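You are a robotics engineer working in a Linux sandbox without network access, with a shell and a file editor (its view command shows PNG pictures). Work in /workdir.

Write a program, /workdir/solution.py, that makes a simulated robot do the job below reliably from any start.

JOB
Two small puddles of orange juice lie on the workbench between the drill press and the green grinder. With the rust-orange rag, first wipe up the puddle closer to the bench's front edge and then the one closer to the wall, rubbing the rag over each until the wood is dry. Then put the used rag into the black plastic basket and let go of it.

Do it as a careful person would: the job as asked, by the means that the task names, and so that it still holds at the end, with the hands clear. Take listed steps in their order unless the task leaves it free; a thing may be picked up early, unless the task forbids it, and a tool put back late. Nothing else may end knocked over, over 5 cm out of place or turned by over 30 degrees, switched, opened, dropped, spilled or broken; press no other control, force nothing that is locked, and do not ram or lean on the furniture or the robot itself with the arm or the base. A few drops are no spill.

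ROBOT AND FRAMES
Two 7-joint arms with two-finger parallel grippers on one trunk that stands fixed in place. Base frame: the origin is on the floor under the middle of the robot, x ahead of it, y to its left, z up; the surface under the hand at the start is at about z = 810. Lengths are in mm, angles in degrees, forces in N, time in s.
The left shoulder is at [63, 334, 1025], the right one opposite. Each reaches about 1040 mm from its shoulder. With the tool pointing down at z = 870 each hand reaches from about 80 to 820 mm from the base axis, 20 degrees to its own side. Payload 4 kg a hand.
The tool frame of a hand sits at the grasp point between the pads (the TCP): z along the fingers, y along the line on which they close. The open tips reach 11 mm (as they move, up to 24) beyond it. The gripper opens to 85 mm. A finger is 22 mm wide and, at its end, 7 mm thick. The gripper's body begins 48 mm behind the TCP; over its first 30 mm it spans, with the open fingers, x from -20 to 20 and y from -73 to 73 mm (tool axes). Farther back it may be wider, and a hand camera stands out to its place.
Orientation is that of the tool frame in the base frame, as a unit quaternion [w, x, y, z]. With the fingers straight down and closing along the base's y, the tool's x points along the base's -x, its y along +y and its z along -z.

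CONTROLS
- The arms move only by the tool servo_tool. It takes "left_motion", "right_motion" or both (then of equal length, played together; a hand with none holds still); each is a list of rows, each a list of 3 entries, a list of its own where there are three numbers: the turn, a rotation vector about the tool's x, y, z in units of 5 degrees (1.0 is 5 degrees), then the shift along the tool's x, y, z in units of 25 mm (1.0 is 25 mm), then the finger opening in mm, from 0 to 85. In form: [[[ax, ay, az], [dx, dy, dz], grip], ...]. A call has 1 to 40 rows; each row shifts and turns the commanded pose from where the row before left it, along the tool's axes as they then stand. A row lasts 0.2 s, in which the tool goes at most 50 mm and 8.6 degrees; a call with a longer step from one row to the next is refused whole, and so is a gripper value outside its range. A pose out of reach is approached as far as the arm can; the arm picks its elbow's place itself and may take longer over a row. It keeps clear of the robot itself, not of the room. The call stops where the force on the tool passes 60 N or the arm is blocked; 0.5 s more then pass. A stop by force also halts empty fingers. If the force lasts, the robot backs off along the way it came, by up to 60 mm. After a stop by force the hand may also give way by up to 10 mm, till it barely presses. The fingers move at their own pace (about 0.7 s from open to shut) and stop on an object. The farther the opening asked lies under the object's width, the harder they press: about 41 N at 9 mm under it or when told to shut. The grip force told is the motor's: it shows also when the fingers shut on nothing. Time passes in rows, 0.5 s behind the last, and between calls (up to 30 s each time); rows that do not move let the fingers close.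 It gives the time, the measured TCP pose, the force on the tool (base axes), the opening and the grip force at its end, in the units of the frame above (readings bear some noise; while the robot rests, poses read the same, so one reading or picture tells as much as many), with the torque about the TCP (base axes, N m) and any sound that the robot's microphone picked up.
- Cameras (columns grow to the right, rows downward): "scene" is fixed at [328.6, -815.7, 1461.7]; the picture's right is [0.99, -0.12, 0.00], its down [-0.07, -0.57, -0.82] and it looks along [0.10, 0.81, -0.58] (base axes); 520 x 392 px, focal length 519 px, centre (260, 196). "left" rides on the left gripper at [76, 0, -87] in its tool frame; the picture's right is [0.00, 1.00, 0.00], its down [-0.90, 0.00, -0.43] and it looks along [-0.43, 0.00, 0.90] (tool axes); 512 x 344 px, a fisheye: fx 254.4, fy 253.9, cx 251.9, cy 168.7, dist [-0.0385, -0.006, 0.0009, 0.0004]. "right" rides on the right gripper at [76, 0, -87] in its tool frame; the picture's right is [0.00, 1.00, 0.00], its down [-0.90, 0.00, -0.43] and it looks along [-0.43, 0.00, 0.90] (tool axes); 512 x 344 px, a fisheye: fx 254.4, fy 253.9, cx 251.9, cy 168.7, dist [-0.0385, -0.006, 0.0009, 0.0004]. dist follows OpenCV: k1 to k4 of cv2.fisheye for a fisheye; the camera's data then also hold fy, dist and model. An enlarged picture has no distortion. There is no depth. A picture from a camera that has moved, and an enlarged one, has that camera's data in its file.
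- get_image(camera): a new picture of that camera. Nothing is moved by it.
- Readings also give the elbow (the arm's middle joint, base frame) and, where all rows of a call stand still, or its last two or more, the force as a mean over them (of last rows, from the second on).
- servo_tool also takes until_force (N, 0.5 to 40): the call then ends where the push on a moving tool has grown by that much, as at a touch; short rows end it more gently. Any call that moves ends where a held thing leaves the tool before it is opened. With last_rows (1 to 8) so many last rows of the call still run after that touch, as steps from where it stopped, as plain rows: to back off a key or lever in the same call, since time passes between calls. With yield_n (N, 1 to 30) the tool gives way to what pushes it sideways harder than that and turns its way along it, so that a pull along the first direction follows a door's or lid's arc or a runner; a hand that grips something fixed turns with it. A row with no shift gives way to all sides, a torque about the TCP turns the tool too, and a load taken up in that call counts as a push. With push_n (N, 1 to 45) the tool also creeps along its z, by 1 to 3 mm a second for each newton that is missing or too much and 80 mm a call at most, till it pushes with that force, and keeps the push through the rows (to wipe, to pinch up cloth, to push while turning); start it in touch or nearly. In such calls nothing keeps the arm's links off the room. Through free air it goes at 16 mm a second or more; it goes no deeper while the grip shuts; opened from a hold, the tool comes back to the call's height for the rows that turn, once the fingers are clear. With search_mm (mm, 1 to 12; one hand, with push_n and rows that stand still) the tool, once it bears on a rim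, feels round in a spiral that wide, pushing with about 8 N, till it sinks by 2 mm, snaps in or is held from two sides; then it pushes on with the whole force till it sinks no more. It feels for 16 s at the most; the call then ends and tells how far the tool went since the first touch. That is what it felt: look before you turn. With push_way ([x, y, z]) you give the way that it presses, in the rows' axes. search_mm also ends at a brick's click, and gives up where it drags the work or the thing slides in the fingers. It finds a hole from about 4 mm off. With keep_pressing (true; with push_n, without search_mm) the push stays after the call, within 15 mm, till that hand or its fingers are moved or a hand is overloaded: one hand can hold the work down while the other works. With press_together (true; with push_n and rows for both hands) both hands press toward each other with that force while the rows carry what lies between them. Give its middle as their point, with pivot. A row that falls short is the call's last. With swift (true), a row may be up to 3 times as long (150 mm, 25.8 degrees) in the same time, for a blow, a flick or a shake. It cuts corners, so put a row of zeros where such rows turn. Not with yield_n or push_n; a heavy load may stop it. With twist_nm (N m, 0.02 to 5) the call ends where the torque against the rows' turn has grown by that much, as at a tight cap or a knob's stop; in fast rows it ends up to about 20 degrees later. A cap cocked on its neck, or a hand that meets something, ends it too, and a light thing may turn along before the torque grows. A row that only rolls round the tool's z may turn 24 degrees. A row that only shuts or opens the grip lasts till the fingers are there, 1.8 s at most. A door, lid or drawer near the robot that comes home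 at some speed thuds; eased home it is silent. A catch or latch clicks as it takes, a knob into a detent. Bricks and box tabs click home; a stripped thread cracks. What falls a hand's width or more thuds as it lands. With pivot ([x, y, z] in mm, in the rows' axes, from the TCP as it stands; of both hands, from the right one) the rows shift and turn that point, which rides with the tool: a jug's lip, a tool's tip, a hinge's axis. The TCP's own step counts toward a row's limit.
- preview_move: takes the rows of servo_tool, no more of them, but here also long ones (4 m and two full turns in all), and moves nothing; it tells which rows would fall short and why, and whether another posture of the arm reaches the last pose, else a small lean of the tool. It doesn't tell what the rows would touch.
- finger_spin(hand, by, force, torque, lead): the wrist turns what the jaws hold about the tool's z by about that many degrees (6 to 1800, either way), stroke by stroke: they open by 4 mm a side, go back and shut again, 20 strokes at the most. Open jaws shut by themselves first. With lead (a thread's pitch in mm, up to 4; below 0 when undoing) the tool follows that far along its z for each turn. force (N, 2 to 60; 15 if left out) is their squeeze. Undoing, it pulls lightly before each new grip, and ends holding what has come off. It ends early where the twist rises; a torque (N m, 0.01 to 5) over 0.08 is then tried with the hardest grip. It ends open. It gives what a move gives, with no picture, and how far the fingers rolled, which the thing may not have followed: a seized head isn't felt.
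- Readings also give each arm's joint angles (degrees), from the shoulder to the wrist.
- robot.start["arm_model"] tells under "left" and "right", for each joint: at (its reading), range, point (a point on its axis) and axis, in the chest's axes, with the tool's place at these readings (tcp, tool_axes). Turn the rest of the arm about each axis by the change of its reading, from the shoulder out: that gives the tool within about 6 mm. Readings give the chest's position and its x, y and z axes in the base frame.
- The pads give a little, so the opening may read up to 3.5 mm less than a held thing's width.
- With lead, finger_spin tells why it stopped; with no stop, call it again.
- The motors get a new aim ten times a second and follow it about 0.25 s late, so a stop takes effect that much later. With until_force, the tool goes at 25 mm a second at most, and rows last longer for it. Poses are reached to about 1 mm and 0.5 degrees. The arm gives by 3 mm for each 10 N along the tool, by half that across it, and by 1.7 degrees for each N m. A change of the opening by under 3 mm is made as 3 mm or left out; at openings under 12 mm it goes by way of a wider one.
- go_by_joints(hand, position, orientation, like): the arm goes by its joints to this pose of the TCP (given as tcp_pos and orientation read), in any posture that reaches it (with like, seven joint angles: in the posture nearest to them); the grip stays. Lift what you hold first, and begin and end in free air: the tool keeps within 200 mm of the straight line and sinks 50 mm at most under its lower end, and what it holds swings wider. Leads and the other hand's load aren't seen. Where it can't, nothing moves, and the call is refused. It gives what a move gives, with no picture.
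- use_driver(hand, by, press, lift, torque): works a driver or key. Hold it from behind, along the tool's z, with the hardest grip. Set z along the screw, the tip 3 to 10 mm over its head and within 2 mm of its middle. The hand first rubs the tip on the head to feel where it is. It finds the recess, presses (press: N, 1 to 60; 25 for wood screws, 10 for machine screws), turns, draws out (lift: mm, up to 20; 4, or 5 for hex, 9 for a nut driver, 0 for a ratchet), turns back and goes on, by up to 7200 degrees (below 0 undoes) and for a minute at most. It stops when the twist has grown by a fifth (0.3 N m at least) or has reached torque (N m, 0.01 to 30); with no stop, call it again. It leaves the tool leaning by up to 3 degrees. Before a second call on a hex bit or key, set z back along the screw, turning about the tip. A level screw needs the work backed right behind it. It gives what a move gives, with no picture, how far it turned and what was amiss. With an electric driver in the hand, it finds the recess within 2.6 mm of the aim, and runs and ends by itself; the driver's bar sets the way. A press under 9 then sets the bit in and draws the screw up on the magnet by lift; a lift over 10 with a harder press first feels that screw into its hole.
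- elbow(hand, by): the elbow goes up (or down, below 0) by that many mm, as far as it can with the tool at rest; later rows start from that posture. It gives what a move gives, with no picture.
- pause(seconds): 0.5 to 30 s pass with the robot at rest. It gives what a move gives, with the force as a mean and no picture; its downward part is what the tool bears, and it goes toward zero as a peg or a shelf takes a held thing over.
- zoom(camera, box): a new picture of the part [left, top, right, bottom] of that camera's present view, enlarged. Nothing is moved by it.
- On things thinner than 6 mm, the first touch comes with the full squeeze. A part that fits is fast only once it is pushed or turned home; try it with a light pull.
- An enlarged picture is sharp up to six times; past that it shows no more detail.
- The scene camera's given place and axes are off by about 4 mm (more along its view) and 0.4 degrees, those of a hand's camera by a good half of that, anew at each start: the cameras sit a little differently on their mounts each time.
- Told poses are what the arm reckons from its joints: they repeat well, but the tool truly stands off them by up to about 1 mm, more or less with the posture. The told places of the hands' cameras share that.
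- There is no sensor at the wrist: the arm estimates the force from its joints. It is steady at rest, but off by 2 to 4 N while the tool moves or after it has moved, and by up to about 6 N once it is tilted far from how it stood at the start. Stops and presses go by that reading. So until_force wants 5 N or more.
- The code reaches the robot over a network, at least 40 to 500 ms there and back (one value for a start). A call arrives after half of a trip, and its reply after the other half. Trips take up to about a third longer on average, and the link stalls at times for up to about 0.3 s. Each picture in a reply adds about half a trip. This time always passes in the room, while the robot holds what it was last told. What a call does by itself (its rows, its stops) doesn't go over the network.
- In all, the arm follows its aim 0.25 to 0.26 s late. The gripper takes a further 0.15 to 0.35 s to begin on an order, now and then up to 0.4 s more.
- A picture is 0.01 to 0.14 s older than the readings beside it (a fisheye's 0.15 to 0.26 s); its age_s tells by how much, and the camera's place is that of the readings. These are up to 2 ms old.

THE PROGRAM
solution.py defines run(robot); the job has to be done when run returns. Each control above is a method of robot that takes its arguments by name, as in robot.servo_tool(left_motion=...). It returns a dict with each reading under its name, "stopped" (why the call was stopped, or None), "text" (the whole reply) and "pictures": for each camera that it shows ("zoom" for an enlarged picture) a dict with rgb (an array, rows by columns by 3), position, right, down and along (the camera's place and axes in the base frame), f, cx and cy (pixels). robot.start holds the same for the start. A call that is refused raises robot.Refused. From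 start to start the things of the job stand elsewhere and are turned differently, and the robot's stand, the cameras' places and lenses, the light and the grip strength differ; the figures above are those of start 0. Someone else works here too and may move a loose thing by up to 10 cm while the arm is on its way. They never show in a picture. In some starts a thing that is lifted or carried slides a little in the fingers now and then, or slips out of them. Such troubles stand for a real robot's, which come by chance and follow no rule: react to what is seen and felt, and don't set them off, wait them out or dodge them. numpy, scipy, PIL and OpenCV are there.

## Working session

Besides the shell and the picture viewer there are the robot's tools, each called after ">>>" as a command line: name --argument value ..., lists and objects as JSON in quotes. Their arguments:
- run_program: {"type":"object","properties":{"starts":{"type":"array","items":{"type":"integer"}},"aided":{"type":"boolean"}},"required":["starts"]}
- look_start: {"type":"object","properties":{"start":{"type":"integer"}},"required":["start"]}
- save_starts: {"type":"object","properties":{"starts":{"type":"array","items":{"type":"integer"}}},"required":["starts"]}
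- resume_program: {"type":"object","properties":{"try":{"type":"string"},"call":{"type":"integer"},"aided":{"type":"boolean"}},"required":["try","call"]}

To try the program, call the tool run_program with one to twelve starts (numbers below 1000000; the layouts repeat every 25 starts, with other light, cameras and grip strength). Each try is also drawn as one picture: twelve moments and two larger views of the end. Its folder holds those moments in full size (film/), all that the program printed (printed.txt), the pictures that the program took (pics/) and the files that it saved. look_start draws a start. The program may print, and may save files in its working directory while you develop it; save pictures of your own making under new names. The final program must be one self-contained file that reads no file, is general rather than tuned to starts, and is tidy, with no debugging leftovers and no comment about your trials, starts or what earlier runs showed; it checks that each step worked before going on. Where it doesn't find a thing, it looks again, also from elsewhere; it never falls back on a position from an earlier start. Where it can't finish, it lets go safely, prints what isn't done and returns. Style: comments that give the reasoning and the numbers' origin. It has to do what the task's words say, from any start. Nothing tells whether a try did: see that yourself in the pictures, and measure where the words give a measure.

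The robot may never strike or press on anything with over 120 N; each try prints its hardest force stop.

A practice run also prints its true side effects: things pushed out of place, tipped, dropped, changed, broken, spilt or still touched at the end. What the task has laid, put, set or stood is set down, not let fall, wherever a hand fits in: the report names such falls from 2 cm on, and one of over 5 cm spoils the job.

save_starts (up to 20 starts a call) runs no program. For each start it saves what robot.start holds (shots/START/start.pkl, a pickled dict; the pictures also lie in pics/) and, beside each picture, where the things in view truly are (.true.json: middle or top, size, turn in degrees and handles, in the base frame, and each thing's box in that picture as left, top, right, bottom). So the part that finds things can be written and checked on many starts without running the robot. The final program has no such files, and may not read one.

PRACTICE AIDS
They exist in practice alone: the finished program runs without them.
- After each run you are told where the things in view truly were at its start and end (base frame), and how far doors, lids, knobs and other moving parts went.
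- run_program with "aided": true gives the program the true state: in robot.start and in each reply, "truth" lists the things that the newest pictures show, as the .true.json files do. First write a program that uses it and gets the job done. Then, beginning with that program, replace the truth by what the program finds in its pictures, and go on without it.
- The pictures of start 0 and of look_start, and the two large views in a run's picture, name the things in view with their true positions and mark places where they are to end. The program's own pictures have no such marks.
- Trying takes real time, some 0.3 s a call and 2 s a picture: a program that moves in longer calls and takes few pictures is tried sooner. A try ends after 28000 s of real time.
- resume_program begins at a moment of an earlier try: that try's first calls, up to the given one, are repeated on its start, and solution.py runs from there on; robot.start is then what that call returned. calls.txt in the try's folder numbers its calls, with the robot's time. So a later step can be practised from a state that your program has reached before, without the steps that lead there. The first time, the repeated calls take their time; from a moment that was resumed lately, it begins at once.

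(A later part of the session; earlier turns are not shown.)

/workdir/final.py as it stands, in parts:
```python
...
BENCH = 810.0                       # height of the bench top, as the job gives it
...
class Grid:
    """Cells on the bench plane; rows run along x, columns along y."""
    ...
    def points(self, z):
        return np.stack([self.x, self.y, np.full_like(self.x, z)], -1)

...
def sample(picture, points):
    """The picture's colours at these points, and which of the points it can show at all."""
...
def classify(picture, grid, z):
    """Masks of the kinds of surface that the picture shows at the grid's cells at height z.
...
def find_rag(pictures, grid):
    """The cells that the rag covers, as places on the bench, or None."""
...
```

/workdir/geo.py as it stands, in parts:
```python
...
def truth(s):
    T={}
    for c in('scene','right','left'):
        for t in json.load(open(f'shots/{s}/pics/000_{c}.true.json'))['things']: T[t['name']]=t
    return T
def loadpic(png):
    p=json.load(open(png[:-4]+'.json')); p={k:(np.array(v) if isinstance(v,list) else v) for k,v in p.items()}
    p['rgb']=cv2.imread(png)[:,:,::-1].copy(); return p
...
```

>>> run_program --starts '[20023,20980,21963,22926,23904,24884,25865,26841,27819,28796,29758,30735]'

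```text
start 20023: the program ran to its end; ended at 116 s after 90 calls; force stops 0; side effects: none; picture: runs/024_start20023/film.png
truly, at the start (base frame, mm): shop rag middle [770.0, -52.0, 811.0], its own corners [[871.0, -101.0, 811.0], [869.0, -101.0, 813.0], [671.0, -96.0, 812.0], [671.0, -99.0, 811.0]], 52% lying open; plastic basket middle [342.0, -145.0, 855.0], turned 149.0 degrees; drill press guard middle [456.0, 230.0, 1300.0], turned to 85.0 degrees (shut 0.0, open 85.0); drill press chuck middle [590.0, 230.0, 1207.0], turned to 0.0 degrees (shut 0.0, open 360.0); drill press switch middle [520.0, 255.0, 1373.0], turned to -0.0 degrees (shut 0.0, open 50.0); drill press quill middle [590.0, 230.0, 1307.0], slid to -0.0 (shut 0.0, open 70.0); wire wheel middle [490.0, -325.0, 970.0], turned to 0.0 degrees (shut 0.0, open 360.0); drill press feed lever middle [640.0, 126.0, 1370.0], turned to -0.0 degrees (shut 0.0, open 120.0); aluminium spacer middle [380.0, 240.0, 820.0], turned -90.0 degrees; pine cleat middle [380.0, 350.0, 820.0], turned -90.0 degrees; bench grinder switch middle [400.0, -460.0, 853.0], turned to -0.0 degrees (shut 0.0, open 50.0)
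truly, at the end (base frame, mm): shop rag middle [334.0, -143.0, 828.0], its own corners [[368.0, -148.0, 816.0], [358.0, -152.0, 815.0], [284.0, -133.0, 815.0], [287.0, -139.0, 818.0]], 19% lying open; plastic basket middle [342.0, -145.0, 855.0], turned 149.0 degrees; drill press guard middle [456.0, 230.0, 1300.0], turned to 85.0 degrees (shut 0.0, open 85.0); wire wheel middle [490.0, -325.0, 970.0], turned to 0.0 degrees (shut 0.0, open 360.0); drill press switch middle [520.0, 255.0, 1373.0], turned to -0.0 degrees (shut 0.0, open 50.0); drill press chuck middle [590.0, 230.0, 1207.0], turned to 0.0 degrees (shut 0.0, open 360.0); aluminium spacer middle [380.0, 240.0, 820.0], turned -90.0 degrees; drill press quill middle [590.0, 230.0, 1307.0], slid to -0.0 (shut 0.0, open 70.0); pine cleat middle [380.0, 350.0, 820.0], turned -90.0 degrees; bench grinder switch middle [400.0, -460.0, 853.0], turned to -0.0 degrees (shut 0.0, open 50.0)
truly, parts that move: drill press guard turns from 0 (shut) to 85 (open) degrees: 85 at the start, 85 to 85 on the way, 85 at the end; drill press chuck turns from 0 (shut) to 360 (open) degrees: 0 at the start, 0 to 0 on the way, 0 at the end; drill press switch turns from 0 (shut) to 50 (open) degrees: -0 at the start, -0 to -0 on the way, -0 at the end; drill press quill slides from 0 (shut) to 70 (open) mm: -0 at the start, -0 to -0 on the way, -0 at the end; wire wheel turns from 0 (shut) to 360 (open) degrees: 0 at the start, 0 to 0 on the way, 0 at the end; drill press feed lever turns from 0 (shut) to 120 (open) degrees: -0 at the start, -0 to -0 on the way, -0 at the end; bench grinder switch turns from 0 (shut) to 50 (open) degrees: -0 at the start, -0 to -0 on the way, -0 at the end
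Again: the rag is no longer where I aimed
The wood is dry and the rag is in the basket.

start 20980: the program ran to its end; ended at 113 s after 80 calls; force stops 0; side effects: none; picture: runs/024_start20980/film.png
truly, at the start (base frame, mm): shop rag middle [820.0, -52.0, 811.0], its own corners [[921.0, -101.0, 811.0], [919.0, -101.0, 813.0], [721.0, -96.0, 812.0], [721.0, -99.0, 811.0]], 52% lying open; plastic basket middle [352.0, -287.0, 855.0], turned 83.0 degrees; wire wheel middle [540.0, -325.0, 970.0], turned to 0.0 degrees (shut 0.0, open 360.0); drill press chuck middle [640.0, 230.0, 1207.0], turned to 0.0 degrees (shut 0.0, open 360.0); aluminium spacer middle [430.0, 240.0, 820.0], turned -90.0 degrees; pine cleat middle [430.0, 350.0, 820.0], turned -90.0 degrees; bench grinder switch middle [450.0, -460.0, 853.0], turned to -0.0 degrees (shut 0.0, open 50.0)
truly, at the end (base frame, mm): shop rag middle [343.0, -280.0, 829.0], its own corners [[382.0, -271.0, 815.0], [382.0, -267.0, 815.0], [313.0, -349.0, 815.0], [344.0, -340.0, 815.0]], 19% lying open; plastic basket middle [352.0, -287.0, 855.0], turned 83.0 degrees; wire wheel middle [540.0, -325.0, 970.0], turned to 0.0 degrees (shut 0.0, open 360.0); drill press guard middle [506.0, 230.0, 1300.0], turned to 85.0 degrees (shut 0.0, open 85.0); bench grinder switch middle [450.0, -460.0, 853.0], turned to -0.0 degrees (shut 0.0, open 50.0); drill press chuck middle [640.0, 230.0, 1207.0], turned to 0.0 degrees (shut 0.0, open 360.0); drill press quill middle [640.0, 230.0, 1307.0], slid to -0.0 (shut 0.0, open 70.0); aluminium spacer middle [430.0, 240.0, 820.0], turned -90.0 degrees; pine cleat middle [430.0, 350.0, 820.0], turned -90.0 degrees; buffing wheel middle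 [540.0, -635.0, 970.0], turned to 0.0 degrees (shut 0.0, open 360.0)
truly, parts that move: wire wheel turns from 0 (shut) to 360 (open) degrees: 0 at the start, 0 to 0 on the way, 0 at the end; drill press chuck turns from 0 (shut) to 360 (open) degrees: 0 at the start, 0 to 0 on the way, 0 at the end; bench grinder switch turns from 0 (shut) to 50 (open) degrees: -0 at the start, -0 to -0 on the way, -0 at the end; drill press feed lever turns from 0 (shut) to 120 (open) degrees: -0 at the start, -0 to -0 on the way, -0 at the end; drill press guard turns from 0 (shut) to 85 (open) degrees: 85 at the start, 85 to 85 on the way, 85 at the end; drill press quill slides from 0 (shut) to 70 (open) mm: -0 at the start, -0 to -0 on the way, -0 at the end; buffing wheel turns from 0 (shut) to 360 (open) degrees: 0 at the start, 0 to 0 on the way, 0 at the end
The wood is dry and the rag is in the basket.

start 21963: the program ran to its end; ended at 126 s after 80 calls; force stops 0; side effects: none; picture: runs/024_start21963/film.png
truly, at the start (base frame, mm): shop rag middle [820.0, -2.0, 811.0], its own corners [[921.0, -51.0, 811.0], [919.0, -51.0, 813.0], [721.0, -46.0, 812.0], [721.0, -49.0, 811.0]], 52% lying open; plastic basket middle [369.0, -200.0, 855.0], turned -96.0 degrees; wire wheel middle [540.0, -275.0, 970.0], turned to 0.0 degrees (shut 0.0, open 360.0); drill press guard middle [506.0, 280.0, 1300.0], turned to 85.0 degrees (shut 0.0, open 85.0); drill press chuck middle [640.0, 280.0, 1207.0], turned to 0.0 degrees (shut 0.0, open 360.0); aluminium spacer middle [430.0, 290.0, 820.0], turned -90.0 degrees; drill press quill middle [640.0, 280.0, 1307.0], slid to -0.0 (shut 0.0, open 70.0); bench grinder switch middle [450.0, -410.0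, 853.0], turned to -0.0 degrees (shut 0.0, open 50.0); pine cleat middle [430.0, 400.0, 820.0], turned -90.0 degrees; drill press feed lever middle [690.0, 176.0, 1370.0], turned to -0.0 degrees (shut 0.0, open 120.0)
truly, at the end (base frame, mm): shop rag middle [374.0, -199.0, 827.0], its own corners [[395.0, -205.0, 815.0], [410.0, -177.0, 824.0], [374.0, -282.0, 817.0], [371.0, -282.0, 815.0]], 21% lying open; plastic basket middle [369.0, -200.0, 855.0], turned -96.0 degrees; wire wheel middle [540.0, -275.0, 970.0], turned to 0.0 degrees (shut 0.0, open 360.0); drill press guard middle [506.0, 280.0, 1300.0], turned to 85.0 degrees (shut 0.0, open 85.0); bench grinder switch middle [450.0, -410.0, 853.0], turned to -0.0 degrees (shut 0.0, open 50.0); drill press chuck middle [640.0, 280.0, 1207.0], turned to 0.0 degrees (shut 0.0, open 360.0); drill press quill middle [640.0, 280.0, 1307.0], slid to -0.0 (shut 0.0, open 70.0); aluminium spacer middle [430.0, 290.0, 820.0], turned -90.0 degrees; pine cleat middle [430.0, 400.0, 820.0], turned -90.0 degrees; buffing wheel middle [540.0, -585.0, 970.0], turned to 0.0 degrees (shut 0.0, open 360.0)
truly, parts that move: wire wheel turns from 0 (shut) to 360 (open) degrees: 0 at the start, 0 to 0 on the way, 0 at the end; drill press guard turns from 0 (shut) to 85 (open) degrees: 85 at the start, 85 to 85 on the way, 85 at the end; drill press chuck turns from 0 (shut) to 360 (open) degrees: 0 at the start, 0 to 0 on the way, 0 at the end; drill press quill slides from 0 (shut) to 70 (open) mm: -0 at the start, -0 to -0 on the way, -0 at the end; bench grinder switch turns from 0 (shut) to 50 (open) degrees: -0 at the start, -0 to -0 on the way, -0 at the end; drill press feed lever turns from 0 (shut) to 120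 (open) degrees: -0 at the start, -0 to -0 on the way, -0 at the end; buffing wheel turns from 0 (shut) to 360 (open) degrees: 0 at the start, 0 to 0 on the way, 0 at the end
The wood is dry and the rag is in the basket.

start 22926: the program ran to its end; ended at 118 s after 80 calls; force stops 0; side effects: none; picture: runs/024_start22926/film.png
truly, at the start (base frame, mm): shop rag middle [820.0, 48.0, 811.0], its own corners [[921.0, -1.0, 811.0], [919.0, -1.0, 813.0], [721.0, 4.0, 812.0], [721.0, 1.0, 811.0]], 52% lying open; plastic basket middle [364.0, -96.0, 855.0], turned -91.0 degrees; wire wheel middle [540.0, -225.0, 970.0], turned to 0.0 degrees (shut 0.0, open 360.0); drill press guard middle [506.0, 330.0, 1300.0], turned to 85.0 degrees (shut 0.0, open 85.0); drill press chuck middle [640.0, 330.0, 1207.0], turned to 0.0 degrees (shut 0.0, open 360.0); bench grinder switch middle [450.0, -360.0, 853.0], turned to -0.0 degrees (shut 0.0, open 50.0); angle bracket middle [800.0, -180.0, 835.0], turned -90.0 degrees; aluminium spacer middle [430.0, 340.0, 820.0], turned -90.0 degrees
truly, at the end (base frame, mm): shop rag middle [361.0, -95.0, 829.0], its own corners [[364.0, -84.0, 815.0], [398.0, -93.0, 815.0], [349.0, -147.0, 815.0], [365.0, -152.0, 815.0]], 15% lying open; plastic basket middle [364.0, -96.0, 855.0], turned -91.0 degrees; drill press guard middle [506.0, 330.0, 1300.0], turned to 85.0 degrees (shut 0.0, open 85.0); wire wheel middle [540.0, -225.0, 970.0], turned to 0.0 degrees (shut 0.0, open 360.0); drill press chuck middle [640.0, 330.0, 1207.0], turned to 0.0 degrees (shut 0.0, open 360.0); bench grinder switch middle [450.0, -360.0, 853.0], turned to -0.0 degrees (shut 0.0, open 50.0); drill press quill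 middle [640.0, 330.0, 1307.0], slid to -0.0 (shut 0.0, open 70.0); aluminium spacer middle [430.0, 340.0, 820.0], turned -90.0 degrees; pine cleat middle [430.0, 450.0, 820.0], turned -90.0 degrees
truly, parts that move: wire wheel turns from 0 (shut) to 360 (open) degrees: 0 at the start, 0 to 0 on the way, 0 at the end; drill press guard turns from 0 (shut) to 85 (open) degrees: 85 at the start, 85 to 85 on the way, 85 at the end; drill press chuck turns from 0 (shut) to 360 (open) degrees: 0 at the start, 0 to 0 on the way, 0 at the end; bench grinder switch turns from 0 (shut) to 50 (open) degrees: -0 at the start, -0 to -0 on the way, -0 at the end; drill press feed lever turns from 0 (shut) to 120 (open) degrees: -0 at the start, -0 to -0 on the way, -0 at the end; drill press quill slides from 0 (shut) to 70 (open) mm: -0 at the start, -0 to -0 on the way, -0 at the end
The wood is dry and the rag is in the basket.

start 23904: the program ran to its end; ended at 124 s after 80 calls; force stops 0; side effects: none; picture: runs/024_start23904/film.png
truly, at the start (base frame, mm): shop rag middle [770.0, 48.0, 811.0], its own corners [[871.0, -1.0, 811.0], [869.0, -1.0, 813.0], [671.0, 4.0, 812.0], [671.0, 1.0, 811.0]], 52% lying open; plastic basket middle [383.0, -128.0, 855.0], turned -93.0 degrees; wire wheel middle [490.0, -225.0, 970.0], turned to 0.0 degrees (shut 0.0, open 360.0); drill press guard middle [456.0, 330.0, 1300.0], turned to 85.0 degrees (shut 0.0, open 85.0); drill press switch middle [520.0, 355.0, 1373.0], turned to -0.0 degrees (shut 0.0, open 50.0); bench grinder switch middle [400.0, -360.0, 853.0], turned to -0.0 degrees (shut 0.0, open 50.0); drill press chuck middle [590.0, 330.0, 1207.0], turned to 0.0 degrees (shut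 0.0, open 360.0); drill press quill middle [590.0, 330.0, 1307.0], slid to -0.0 (shut 0.0, open 70.0); drill press feed lever middle [640.0, 226.0, 1370.0], turned to -0.0 degrees (shut 0.0, open 120.0); angle bracket middle [692.0, -150.0, 835.0], turned -90.0 degrees; buffing wheel middle [490.0, -535.0, 970.0], turned to 0.0 degrees (shut 0.0, open 360.0); aluminium spacer middle [380.0, 340.0, 820.0], turned -90.0 degrees
truly, at the end (base frame, mm): shop rag middle [374.0, -127.0, 827.0], its own corners [[411.0, -121.0, 817.0], [415.0, -116.0, 815.0], [356.0, -191.0, 816.0], [354.0, -190.0, 815.0]], 17% lying open; plastic basket middle [383.0, -128.0, 855.0], turned -93.0 degrees; wire wheel middle [490.0, -225.0, 970.0], turned to 0.0 degrees (shut 0.0, open 360.0); drill press guard middle [456.0, 330.0, 1300.0], turned to 85.0 degrees (shut 0.0, open 85.0); bench grinder switch middle [400.0, -360.0, 853.0], turned to -0.0 degrees (shut 0.0, open 50.0); drill press switch middle [520.0, 355.0, 1373.0], turned to -0.0 degrees (shut 0.0, open 50.0); drill press chuck middle [590.0, 330.0, 1207.0], turned to 0.0 degrees (shut 0.0, open 360.0); drill press quill middle [590.0, 330.0, 1307.0], slid to -0.0 (shut 0.0, open 70.0); aluminium spacer middle [380.0, 340.0, 820.0], turned -90.0 degrees; pine cleat middle [380.0, 450.0, 820.0], turned -90.0 degrees; angle bracket middle [692.0, -150.0, 835.0], turned -90.0 degrees; buffing wheel middle [490.0, -535.0, 970.0], turned to 0.0 degrees (shut 0.0, open 360.0)
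truly, parts that move: wire wheel turns from 0 (shut) to 360 (open) degrees: 0 at the start, 0 to 0 on the way, 0 at the end; drill press guard turns from 0 (shut) to 85 (open) degrees: 85 at the start, 85 to 85 on the way, 85 at the end; drill press switch turns from 0 (shut) to 50 (open) degrees: -0 at the start, -0 to -0 on the way, -0 at the end; bench grinder switch turns from 0 (shut) to 50 (open) degrees: -0 at the start, -0 to -0 on the way, -0 at the end; drill press chuck turns from 0 (shut) to 360 (open) degrees: 0 at the start, 0 to 0 on the way, 0 at the end; drill press quill slides from 0 (shut) to 70 (open) mm: -0 at the start, -0 to -0 on the way, -0 at the end; drill press feed lever turns from 0 (shut) to 120 (open) degrees: -0 at the start, -0 to -0 on the way, -0 at the end; buffing wheel turns from 0 (shut) to 360 (open) degrees: 0 at the start, 0 to 0 on the way, 0 at the end
The wood is dry and the rag is in the basket.

start 24884: the program ran to its end; ended at 124 s after 80 calls; force stops 0; side effects: none; picture: runs/024_start24884/film.png
truly, at the start (base frame, mm): shop rag middle [820.0, -2.0, 811.0], its own corners [[921.0, -51.0, 811.0], [919.0, -51.0, 813.0], [721.0, -46.0, 812.0], [721.0, -49.0, 811.0]], 52% lying open; plastic basket middle [370.0, -278.0, 855.0], turned -73.0 degrees; drill press guard middle [506.0, 280.0, 1300.0], turned to 85.0 degrees (shut 0.0, open 85.0); wire wheel middle [540.0, -275.0, 970.0], turned to 0.0 degrees (shut 0.0, open 360.0); drill press chuck middle [640.0, 280.0, 1207.0], turned to 0.0 degrees (shut 0.0, open 360.0); drill press quill middle [640.0, 280.0, 1307.0], slid to -0.0 (shut 0.0, open 70.0); drill press feed lever middle [690.0, 176.0, 1370.0], turned to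 -0.0 degrees (shut 0.0, open 120.0); aluminium spacer middle [430.0, 290.0, 820.0], turned -90.0 degrees; bench grinder switch middle [450.0, -410.0, 853.0], turned to -0.0 degrees (shut 0.0, open 50.0)
truly, at the end (base frame, mm): shop rag middle [374.0, -280.0, 827.0], its own corners [[386.0, -268.0, 815.0], [388.0, -268.0, 816.0], [413.0, -346.0, 815.0], [430.0, -332.0, 815.0]], 19% lying open; plastic basket middle [370.0, -278.0, 855.0], turned -73.0 degrees; wire wheel middle [540.0, -275.0, 970.0], turned to 0.0 degrees (shut 0.0, open 360.0); drill press guard middle [506.0, 280.0, 1300.0], turned to 85.0 degrees (shut 0.0, open 85.0); bench grinder switch middle [450.0, -410.0, 853.0], turned to -0.0 degrees (shut 0.0, open 50.0); drill press chuck middle [640.0, 280.0, 1207.0], turned to 0.0 degrees (shut 0.0, open 360.0); buffing wheel middle [540.0, -585.0, 970.0], turned to 0.0 degrees (shut 0.0, open 360.0); drill press quill middle [640.0, 280.0, 1307.0], slid to -0.0 (shut 0.0, open 70.0); aluminium spacer middle [430.0, 290.0, 820.0], turned -90.0 degrees; pine cleat middle [430.0, 400.0, 820.0], turned -90.0 degrees
truly, parts that move: drill press guard turns from 0 (shut) to 85 (open) degrees: 85 at the start, 85 to 85 on the way, 85 at the end; wire wheel turns from 0 (shut) to 360 (open) degrees: 0 at the start, 0 to 0 on the way, 0 at the end; drill press chuck turns from 0 (shut) to 360 (open) degrees: 0 at the start, 0 to 0 on the way, 0 at the end; drill press quill slides from 0 (shut) to 70 (open) mm: -0 at the start, -0 to -0 on the way, -0 at the end; drill press feed lever turns from 0 (shut) to 120 (open) degrees: -0 at the start, -0 to -0 on the way, -0 at the end; bench grinder switch turns from 0 (shut) to 50 (open) degrees: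 -0 at the start, -0 to -0 on the way, -0 at the end; buffing wheel turns from 0 (shut) to 360 (open) degrees: 0 at the start, 0 to 0 on the way, 0 at the end
The wood is dry and the rag is in the basket.

start 25865: the program ran to its end; ended at 136 s after 80 calls; force stops 0; side effects: none; picture: runs/024_start25865/film.png
truly, at the start (base frame, mm): shop rag middle [820.0, -2.0, 811.0], its own corners [[921.0, -51.0, 811.0], [919.0, -51.0, 813.0], [721.0, -46.0, 812.0], [721.0, -49.0, 811.0]], 52% lying open; plastic basket middle [387.0, -238.0, 855.0], turned 6.0 degrees; wire wheel middle [540.0, -275.0, 970.0], turned to 0.0 degrees (shut 0.0, open 360.0); drill press guard middle [506.0, 280.0, 1300.0], turned to 85.0 degrees (shut 0.0, open 85.0); drill press chuck middle [640.0, 280.0, 1207.0], turned to 0.0 degrees (shut 0.0, open 360.0); drill press quill middle [640.0, 280.0, 1307.0], slid to -0.0 (shut 0.0, open 70.0); bench grinder switch middle [450.0, -410.0, 853.0], turned to -0.0 degrees (shut 0.0, open 50.0); aluminium spacer middle [430.0, 290.0, 820.0], turned -90.0 degrees; drill press feed lever middle [690.0, 176.0, 1370.0], turned to -0.0 degrees (shut 0.0, open 120.0); pine cleat middle [430.0, 400.0, 820.0], turned -90.0 degrees; buffing wheel middle [540.0, -585.0, 970.0], turned to 0.0 degrees (shut 0.0, open 360.0)
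truly, at the end (base frame, mm): shop rag middle [389.0, -235.0, 830.0], its own corners [[390.0, -264.0, 815.0], [396.0, -273.0, 815.0], [326.0, -217.0, 815.0], [330.0, -233.0, 815.0]], 16% lying open; plastic basket middle [387.0, -238.0, 855.0], turned 5.0 degrees; wire wheel middle [540.0, -275.0, 970.0], turned to 0.0 degrees (shut 0.0, open 360.0); drill press guard middle [506.0, 280.0, 1300.0], turned to 85.0 degrees (shut 0.0, open 85.0); bench grinder switch middle [450.0, -410.0, 853.0], turned to -0.0 degrees (shut 0.0, open 50.0); drill press chuck middle [640.0, 280.0, 1207.0], turned to 0.0 degrees (shut 0.0, open 360.0); drill press quill middle [640.0, 280.0, 1307.0], slid to -0.0 (shut 0.0, open 70.0); aluminium spacer middle [430.0, 290.0, 820.0], turned -90.0 degrees; pine cleat middle [430.0, 400.0, 820.0], turned -90.0 degrees; buffing wheel middle [540.0, -585.0, 970.0], turned to 0.0 degrees (shut 0.0, open 360.0)
truly, parts that move: wire wheel turns from 0 (shut) to 360 (open) degrees: 0 at the start, 0 to 0 on the way, 0 at the end; drill press guard turns from 0 (shut) to 85 (open) degrees: 85 at the start, 85 to 85 on the way, 85 at the end; drill press chuck turns from 0 (shut) to 360 (open) degrees: 0 at the start, 0 to 0 on the way, 0 at the end; drill press quill slides from 0 (shut) to 70 (open) mm: -0 at the start, -0 to -0 on the way, -0 at the end; bench grinder switch turns from 0 (shut) to 50 (open) degrees: -0 at the start, -0 to -0 on the way, -0 at the end; drill press feed lever turns from 0 (shut) to 120 (open) degrees: -0 at the start, -0 to -0 on the way, -0 at the end; buffing wheel turns from 0 (shut) to 360 (open) degrees: 0 at the start, 0 to 0 on the way, 0 at the end
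The wood is dry and the rag is in the basket.

start 26841: the program ran to its end; ended at 155 s after 80 calls; force stops 0; side effects: none; picture: runs/024_start26841/film.png
truly, at the start (base frame, mm): shop rag middle [820.0, -52.0, 811.0], its own corners [[921.0, -101.0, 811.0], [919.0, -101.0, 813.0], [721.0, -96.0, 812.0], [721.0, -99.0, 811.0]], 52% lying open; plastic basket middle [408.0, -204.0, 855.0], turned -128.0 degrees; wire wheel middle [540.0, -325.0, 970.0], turned to 0.0 degrees (shut 0.0, open 360.0); drill press chuck middle [640.0, 230.0, 1207.0], turned to 0.0 degrees (shut 0.0, open 360.0); aluminium spacer middle [430.0, 240.0, 820.0], turned -90.0 degrees; pine cleat middle [430.0, 350.0, 820.0], turned -90.0 degrees; bench grinder switch middle [450.0, -460.0, 853.0], turned to -0.0 degrees (shut 0.0, open 50.0)
truly, at the end (base frame, mm): shop rag middle [418.0, -208.0, 827.0], its own corners [[463.0, -229.0, 815.0], [471.0, -226.0, 817.0], [433.0, -267.0, 815.0], [440.0, -253.0, 815.0]], 20% lying open; plastic basket middle [408.0, -204.0, 855.0], turned -128.0 degrees; wire wheel middle [540.0, -325.0, 970.0], turned to 0.0 degrees (shut 0.0, open 360.0); drill press guard middle [506.0, 230.0, 1300.0], turned to 85.0 degrees (shut 0.0, open 85.0); drill press chuck middle [640.0, 230.0, 1207.0], turned to 0.0 degrees (shut 0.0, open 360.0); drill press quill middle [640.0, 230.0, 1307.0], slid to -0.0 (shut 0.0, open 70.0); aluminium spacer middle [430.0, 240.0, 820.0], turned -90.0 degrees; pine cleat middle [430.0, 350.0, 820.0], turned -90.0 degrees
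truly, parts that move: wire wheel turns from 0 (shut) to 360 (open) degrees: 0 at the start, 0 to 0 on the way, 0 at the end; drill press chuck turns from 0 (shut) to 360 (open) degrees: 0 at the start, 0 to 0 on the way, 0 at the end; bench grinder switch turns from 0 (shut) to 50 (open) degrees: -0 at the start, -0 to -0 on the way, -0 at the end; drill press guard turns from 0 (shut) to 85 (open) degrees: 85 at the start, 85 to 85 on the way, 85 at the end; drill press feed lever turns from 0 (shut) to 120 (open) degrees: -0 at the start, -0 to -0 on the way, -0 at the end; drill press quill slides from 0 (shut) to 70 (open) mm: -0 at the start, -0 to -0 on the way, -0 at the end
The wood is dry and the rag is in the basket.

start 27819: the program ran to its end; ended at 115 s after 80 calls; force stops 0; side effects: none; picture: runs/024_start27819/film.png
truly, at the start (base frame, mm): shop rag middle [820.0, -52.0, 811.0], its own corners [[921.0, -101.0, 811.0], [919.0, -101.0, 813.0], [721.0, -96.0, 812.0], [721.0, -99.0, 811.0]], 52% lying open; plastic basket middle [403.0, -182.0, 855.0], turned -131.0 degrees; drill press guard middle [506.0, 230.0, 1300.0], turned to 85.0 degrees (shut 0.0, open 85.0); wire wheel middle [540.0, -325.0, 970.0], turned to 0.0 degrees (shut 0.0, open 360.0); drill press switch middle [570.0, 255.0, 1373.0], turned to -0.0 degrees (shut 0.0, open 50.0); drill press chuck middle [640.0, 230.0, 1207.0], turned to 0.0 degrees (shut 0.0, open 360.0); drill press quill middle [640.0, 230.0, 1307.0], slid to -0.0 (shut 0.0, open 70.0); drill press feed lever middle [690.0, 126.0, 1370.0], turned to -0.0 degrees (shut 0.0, open 120.0); bench grinder switch middle [450.0, -460.0, 853.0], turned to -0.0 degrees (shut 0.0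, open 50.0); aluminium spacer middle [430.0, 240.0, 820.0], turned -90.0 degrees
truly, at the end (base frame, mm): shop rag middle [396.0, -170.0, 828.0], its own corners [[419.0, -188.0, 815.0], [416.0, -186.0, 816.0], [335.0, -210.0, 817.0], [338.0, -217.0, 816.0]], 18% lying open; plastic basket middle [403.0, -182.0, 855.0], turned -131.0 degrees; wire wheel middle [540.0, -325.0, 970.0], turned to 0.0 degrees (shut 0.0, open 360.0); drill press guard middle [506.0, 230.0, 1300.0], turned to 85.0 degrees (shut 0.0, open 85.0); drill press switch middle [570.0, 255.0, 1373.0], turned to -0.0 degrees (shut 0.0, open 50.0); drill press chuck middle [640.0, 230.0, 1207.0], turned to 0.0 degrees (shut 0.0, open 360.0); bench grinder switch middle [450.0, -460.0, 853.0], turned to -0.0 degrees (shut 0.0, open 50.0); aluminium spacer middle [430.0, 240.0, 820.0], turned -90.0 degrees; drill press quill middle [640.0, 230.0, 1307.0], slid to -0.0 (shut 0.0, open 70.0); pine cleat middle [430.0, 350.0, 820.0], turned -90.0 degrees; angle bracket middle [757.0, -250.0, 835.0], turned -90.0 degrees
truly, parts that move: drill press guard turns from 0 (shut) to 85 (open) degrees: 85 at the start, 85 to 85 on the way, 85 at the end; wire wheel turns from 0 (shut) to 360 (open) degrees: 0 at the start, 0 to 0 on the way, 0 at the end; drill press switch turns from 0 (shut) to 50 (open) degrees: -0 at the start, -0 to -0 on the way, -0 at the end; drill press chuck turns from 0 (shut) to 360 (open) degrees: 0 at the start, 0 to 0 on the way, 0 at the end; drill press quill slides from 0 (shut) to 70 (open) mm: -0 at the start, -0 to -0 on the way, -0 at the end; drill press feed lever turns from 0 (shut) to 120 (open) degrees: -0 at the start, -0 to -0 on the way, -0 at the end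; bench grinder switch turns from 0 (shut) to 50 (open) degrees: -0 at the start, -0 to -0 on the way, -0 at the end
The wood is dry and the rag is in the basket.

start 28796: the program ran to its end; ended at 126 s after 80 calls; force stops 0; side effects: none; picture: runs/024_start28796/film.png
truly, at the start (base frame, mm): shop rag middle [820.0, -2.0, 811.0], its own corners [[921.0, -51.0, 811.0], [919.0, -51.0, 813.0], [721.0, -46.0, 812.0], [721.0, -49.0, 811.0]], 52% lying open; plastic basket middle [380.0, -228.0, 855.0], turned 14.0 degrees; drill press chuck middle [640.0, 280.0, 1207.0], turned to 0.0 degrees (shut 0.0, open 360.0); wire wheel middle [540.0, -275.0, 970.0], turned to 0.0 degrees (shut 0.0, open 360.0); drill press quill middle [640.0, 280.0, 1307.0], slid to -0.0 (shut 0.0, open 70.0); drill press feed lever middle [690.0, 176.0, 1370.0], turned to -0.0 degrees (shut 0.0, open 120.0); aluminium spacer middle [430.0, 290.0, 820.0], turned -90.0 degrees
truly, at the end (base frame, mm): shop rag middle [380.0, -233.0, 829.0], its own corners [[408.0, -245.0, 817.0], [418.0, -253.0, 817.0], [324.0, -280.0, 815.0], [347.0, -276.0, 815.0]], 19% lying open; plastic basket middle [380.0, -228.0, 855.0], turned 14.0 degrees; wire wheel middle [540.0, -275.0, 970.0], turned to 0.0 degrees (shut 0.0, open 360.0); drill press guard middle [506.0, 280.0, 1300.0], turned to 85.0 degrees (shut 0.0, open 85.0); bench grinder switch middle [450.0, -410.0, 853.0], turned to -0.0 degrees (shut 0.0, open 50.0); drill press chuck middle [640.0, 280.0, 1207.0], turned to 0.0 degrees (shut 0.0, open 360.0); drill press quill middle [640.0, 280.0, 1307.0], slid to -0.0 (shut 0.0, open 70.0); aluminium spacer middle [430.0, 290.0, 820.0], turned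 -90.0 degrees; pine cleat middle [430.0, 400.0, 820.0], turned -90.0 degrees; buffing wheel middle [540.0, -585.0, 970.0], turned to 0.0 degrees (shut 0.0, open 360.0)
truly, parts that move: drill press chuck turns from 0 (shut) to 360 (open) degrees: 0 at the start, 0 to 0 on the way, 0 at the end; wire wheel turns from 0 (shut) to 360 (open) degrees: 0 at the start, 0 to 0 on the way, 0 at the end; drill press quill slides from 0 (shut) to 70 (open) mm: -0 at the start, -0 to -0 on the way, -0 at the end; drill press feed lever turns from 0 (shut) to 120 (open) degrees: -0 at the start, -0 to -0 on the way, -0 at the end; drill press guard turns from 0 (shut) to 85 (open) degrees: 85 at the start, 85 to 85 on the way, 85 at the end; bench grinder switch turns from 0 (shut) to 50 (open) degrees: -0 at the start, -0 to -0 on the way, -0 at the end; buffing wheel turns from 0 (shut) to 360 (open) degrees: 0 at the start, 0 to 0 on the way, 0 at the end
The wood is dry and the rag is in the basket.

start 29758: the program ran to its end; ended at 138 s after 80 calls; force stops 0; side effects: none; picture: runs/024_start29758/film.png
truly, at the start (base frame, mm): shop rag middle [820.0, -2.0, 811.0], its own corners [[921.0, -51.0, 811.0], [919.0, -51.0, 813.0], [721.0, -46.0, 812.0], [721.0, -49.0, 811.0]], 52% lying open; plastic basket middle [409.0, -171.0, 855.0], turned 11.0 degrees; drill press guard middle [506.0, 280.0, 1300.0], turned to 85.0 degrees (shut 0.0, open 85.0); wire wheel middle [540.0, -275.0, 970.0], turned to 0.0 degrees (shut 0.0, open 360.0); drill press chuck middle [640.0, 280.0, 1207.0], turned to 0.0 degrees (shut 0.0, open 360.0); drill press quill middle [640.0, 280.0, 1307.0], slid to -0.0 (shut 0.0, open 70.0); bench grinder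 switch middle [450.0, -410.0, 853.0], turned to -0.0 degrees (shut 0.0, open 50.0); drill press feed lever middle [690.0, 176.0, 1370.0], turned to -0.0 degrees (shut 0.0, open 120.0); aluminium spacer middle [430.0, 290.0, 820.0], turned -90.0 degrees
truly, at the end (base frame, mm): shop rag middle [402.0, -176.0, 825.0], its own corners [[414.0, -196.0, 816.0], [435.0, -210.0, 815.0], [325.0, -192.0, 817.0], [327.0, -203.0, 815.0]], 24% lying open; plastic basket middle [409.0, -171.0, 855.0], turned 11.0 degrees; wire wheel middle [540.0, -275.0, 970.0], turned to 0.0 degrees (shut 0.0, open 360.0); drill press guard middle [506.0, 280.0, 1300.0], turned to 85.0 degrees (shut 0.0, open 85.0); bench grinder switch middle [450.0, -410.0, 853.0], turned to -0.0 degrees (shut 0.0, open 50.0); drill press chuck middle [640.0, 280.0, 1207.0], turned to 0.0 degrees (shut 0.0, open 360.0); drill press quill middle [640.0, 280.0, 1307.0], slid to -0.0 (shut 0.0, open 70.0); aluminium spacer middle [430.0, 290.0, 820.0], turned -90.0 degrees; pine cleat middle [430.0, 400.0, 820.0], turned -90.0 degrees; angle bracket middle [777.0, -200.0, 835.0], turned -90.0 degrees; buffing wheel middle [540.0, -585.0, 970.0], turned to 0.0 degrees (shut 0.0, open 360.0)
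truly, parts that move: drill press guard turns from 0 (shut) to 85 (open) degrees: 85 at the start, 85 to 85 on the way, 85 at the end; wire wheel turns from 0 (shut) to 360 (open) degrees: 0 at the start, 0 to 0 on the way, 0 at the end; drill press chuck turns from 0 (shut) to 360 (open) degrees: 0 at the start, 0 to 0 on the way, 0 at the end; drill press quill slides from 0 (shut) to 70 (open) mm: -0 at the start, -0 to -0 on the way, -0 at the end; bench grinder switch turns from 0 (shut) to 50 (open) degrees: -0 at the start, -0 to -0 on the way, -0 at the end; drill press feed lever turns from 0 (shut) to 120 (open) degrees: -0 at the start, -0 to -0 on the way, -0 at the end; buffing wheel turns from 0 (shut) to 360 (open) degrees: 0 at the start, 0 to 0 on the way, 0 at the end
The wood is dry and the rag is in the basket.

start 30735: the program ran to its end; ended at 148 s after 90 calls; force stops 0; side effects: none; picture: runs/024_start30735/film.png
truly, at the start (base frame, mm): shop rag middle [820.0, -52.0, 811.0], its own corners [[921.0, -101.0, 811.0], [919.0, -101.0, 813.0], [721.0, -96.0, 812.0], [721.0, -99.0, 811.0]], 52% lying open; plastic basket middle [414.0, -164.0, 855.0], turned -71.0 degrees; drill press chuck middle [640.0, 230.0, 1207.0], turned to 0.0 degrees (shut 0.0, open 360.0); drill press quill middle [640.0, 230.0, 1307.0], slid to -0.0 (shut 0.0, open 70.0); aluminium spacer middle [430.0, 240.0, 820.0], turned -90.0 degrees; wire wheel middle [540.0, -325.0, 970.0], turned to 0.0 degrees (shut 0.0, open 360.0); drill press feed lever middle [690.0, 126.0, 1370.0], turned to -0.0 degrees (shut 0.0, open 120.0); pine cleat middle [430.0, 350.0, 820.0], turned -90.0 degrees
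truly, at the end (base frame, mm): shop rag middle [410.0, -162.0, 827.0], its own corners [[393.0, -193.0, 815.0], [382.0, -200.0, 815.0], [382.0, -104.0, 815.0], [372.0, -120.0, 815.0]], 18% lying open; plastic basket middle [414.0, -164.0, 855.0], turned -71.0 degrees; wire wheel middle [540.0, -325.0, 970.0], turned to 0.0 degrees (shut 0.0, open 360.0); drill press guard middle [506.0, 230.0, 1300.0], turned to 85.0 degrees (shut 0.0, open 85.0); drill press chuck middle [640.0, 230.0, 1207.0], turned to 0.0 degrees (shut 0.0, open 360.0); drill press quill middle [640.0, 230.0, 1307.0], slid to -0.0 (shut 0.0, open 70.0); aluminium spacer middle [430.0, 240.0, 820.0], turned -90.0 degrees; bench grinder switch middle [450.0, -460.0, 853.0], turned to -0.0 degrees (shut 0.0, open 50.0); pine cleat middle [430.0, 350.0, 820.0], turned -90.0 degrees; angle bracket middle [742.0, -250.0, 835.0], turned -90.0 degrees
truly, parts that move: drill press chuck turns from 0 (shut) to 360 (open) degrees: 0 at the start, 0 to 0 on the way, 0 at the end; drill press quill slides from 0 (shut) to 70 (open) mm: -0 at the start, -0 to -0 on the way, -0 at the end; wire wheel turns from 0 (shut) to 360 (open) degrees: 0 at the start, 0 to 0 on the way, 0 at the end; drill press feed lever turns from 0 (shut) to 120 (open) degrees: -0 at the start, -0 to -0 on the way, -0 at the end; drill press guard turns from 0 (shut) to 85 (open) degrees: 85 at the start, 85 to 85 on the way, 85 at the end; bench grinder switch turns from 0 (shut) to 50 (open) degrees: -0 at the start, -0 to -0 on the way, -0 at the end
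Again: the rag is no longer where I aimed
The wood is dry and the rag is in the basket.
```

```bash
cd /workdir && R=$(ls runs | grep ^024_); python3 t_w.py $R; python3 - <<'EOF'
import glob,cv2,numpy as np
ims=[]
for r in sorted(glob.glob('runs/024_*')):
    f=sorted(glob.glob(r+'/pics/*_right.png'))[-1]
    im=cv2.resize(cv2.imread(f),(384,258),interpolation=cv2.INTER_AREA); cv2.putText(im,r[14:],(3,14),0,.5,(0,255,255),1); ims.append(im)
cv2.imwrite('view/m.png',np.vstack([np.hstack(ims[i:i+4]) for i in range(0,12,4)]))
EOF
```

```text
(no output)
```

View /workdir/view/w.png

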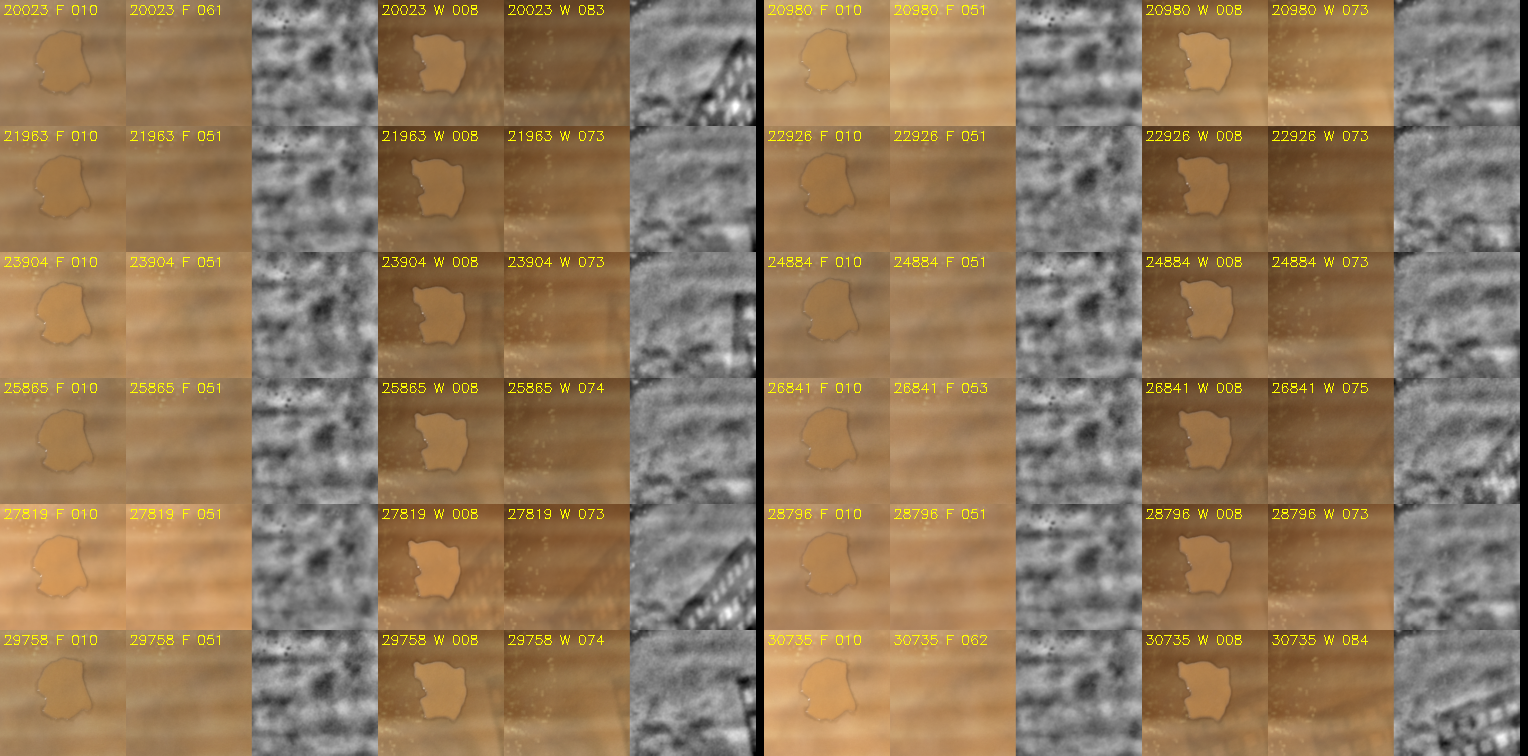

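View /workdir/view/m.png

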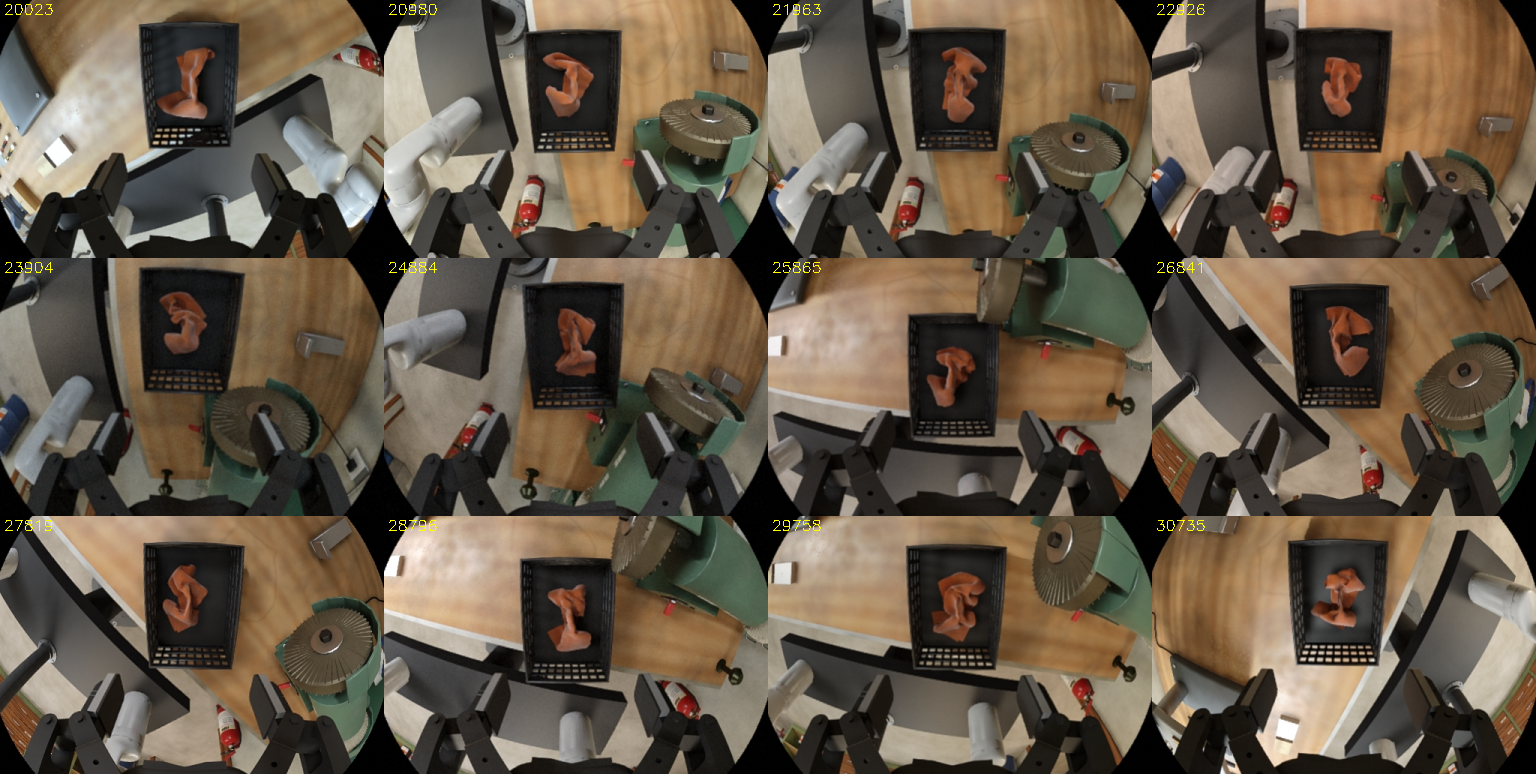

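```bash
cd /workdir && cat > t_r2.py <<'EOF'
import sys,glob
exec(open('final.py').read())
from geo import loadpic,truth
rows=[]
for run in sys.argv[1:]:
    s=int(run.split('start')[1]); c0=np.array(truth(s%25)['shop rag']['centre'][:2])
    fs=sorted(glob.glob(f'runs/{run}/pics/*.png')); cols=[]
    for i,f in enumerate(fs):
        n=int(f.split('/')[-1][:3])
        if f.endswith('right.png') and 10<n<32 and len(cols)<3:
            P=[]
            for g in fs[i:i+3]:
                p=loadpic(g); p['camera']=g[:-4].split('_')[-1]; p['opening']=65 if p['camera']=='right' else 85; P.append(p)
            grid=Grid(c0-(130,80),c0+(130,80),2)
            r=find_rag(P,Grid(c0-400,c0+300,4)); print(run,n,None if r is None else ((r.mean(0)-c0).round(),len(r)*16))
            t=[]
            for p in P:
                c,_=sample(p,grid.points(BENCH+8)); k=classify(p,grid,BENCH+8); im=c[...,::-1].astype(np.uint8).copy(); im2=im.copy()
                im2[k['rag']]=(0,0,255); im2[k['wood']]=(0,160,0)
                print('   ',p['camera'],c[45:85,25:55].mean((0,1)).round())
                t.append(np.vstack([im[::-1,::-1],im2[::-1,::-1]]))
            cols.append(np.pad(np.hstack(t),((0,4),(0,10),(0,0))))
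    rows.append(np.hstack(cols))
cv2.imwrite('view/z.png',cv2.resize(np.vstack(rows),None,fx=1.6,fy=1.6))
EOF
python3 t_r2.py 024_start20023 024_start30735
```

```text
024_start20023 12 (array([-15.,   2.]), 18320)
    right [139.  98.  78.]
    left [123.  84.  69.]
    scene [122.  70.  49.]
024_start20023 19 (array([0., 3.]), 18592)
    right [138.  83.  53.]
    left [114.  78.  64.]
    scene [121.  70.  48.]
024_start20023 23 (array([0., 3.]), 18544)
    right [131.  79.  50.]
    left [121.  83.  68.]
    scene [122.  70.  48.]
024_start30735 12 (array([-15.,   6.]), 18432)
    right [126.  82.  60.]
    left [130.  87.  69.]
    scene [111.  69.  49.]
024_start30735 19 (array([-0.,  5.]), 19104)
    right [134.  75.  44.]
    left [132.  89.  70.]
    scene [111.  69.  48.]
024_start30735 23 (array([-0.,  5.]), 18912)
    right [137.  77.  45.]
    left [133.  89.  71.]
    scene [111.  69.  48.]
```

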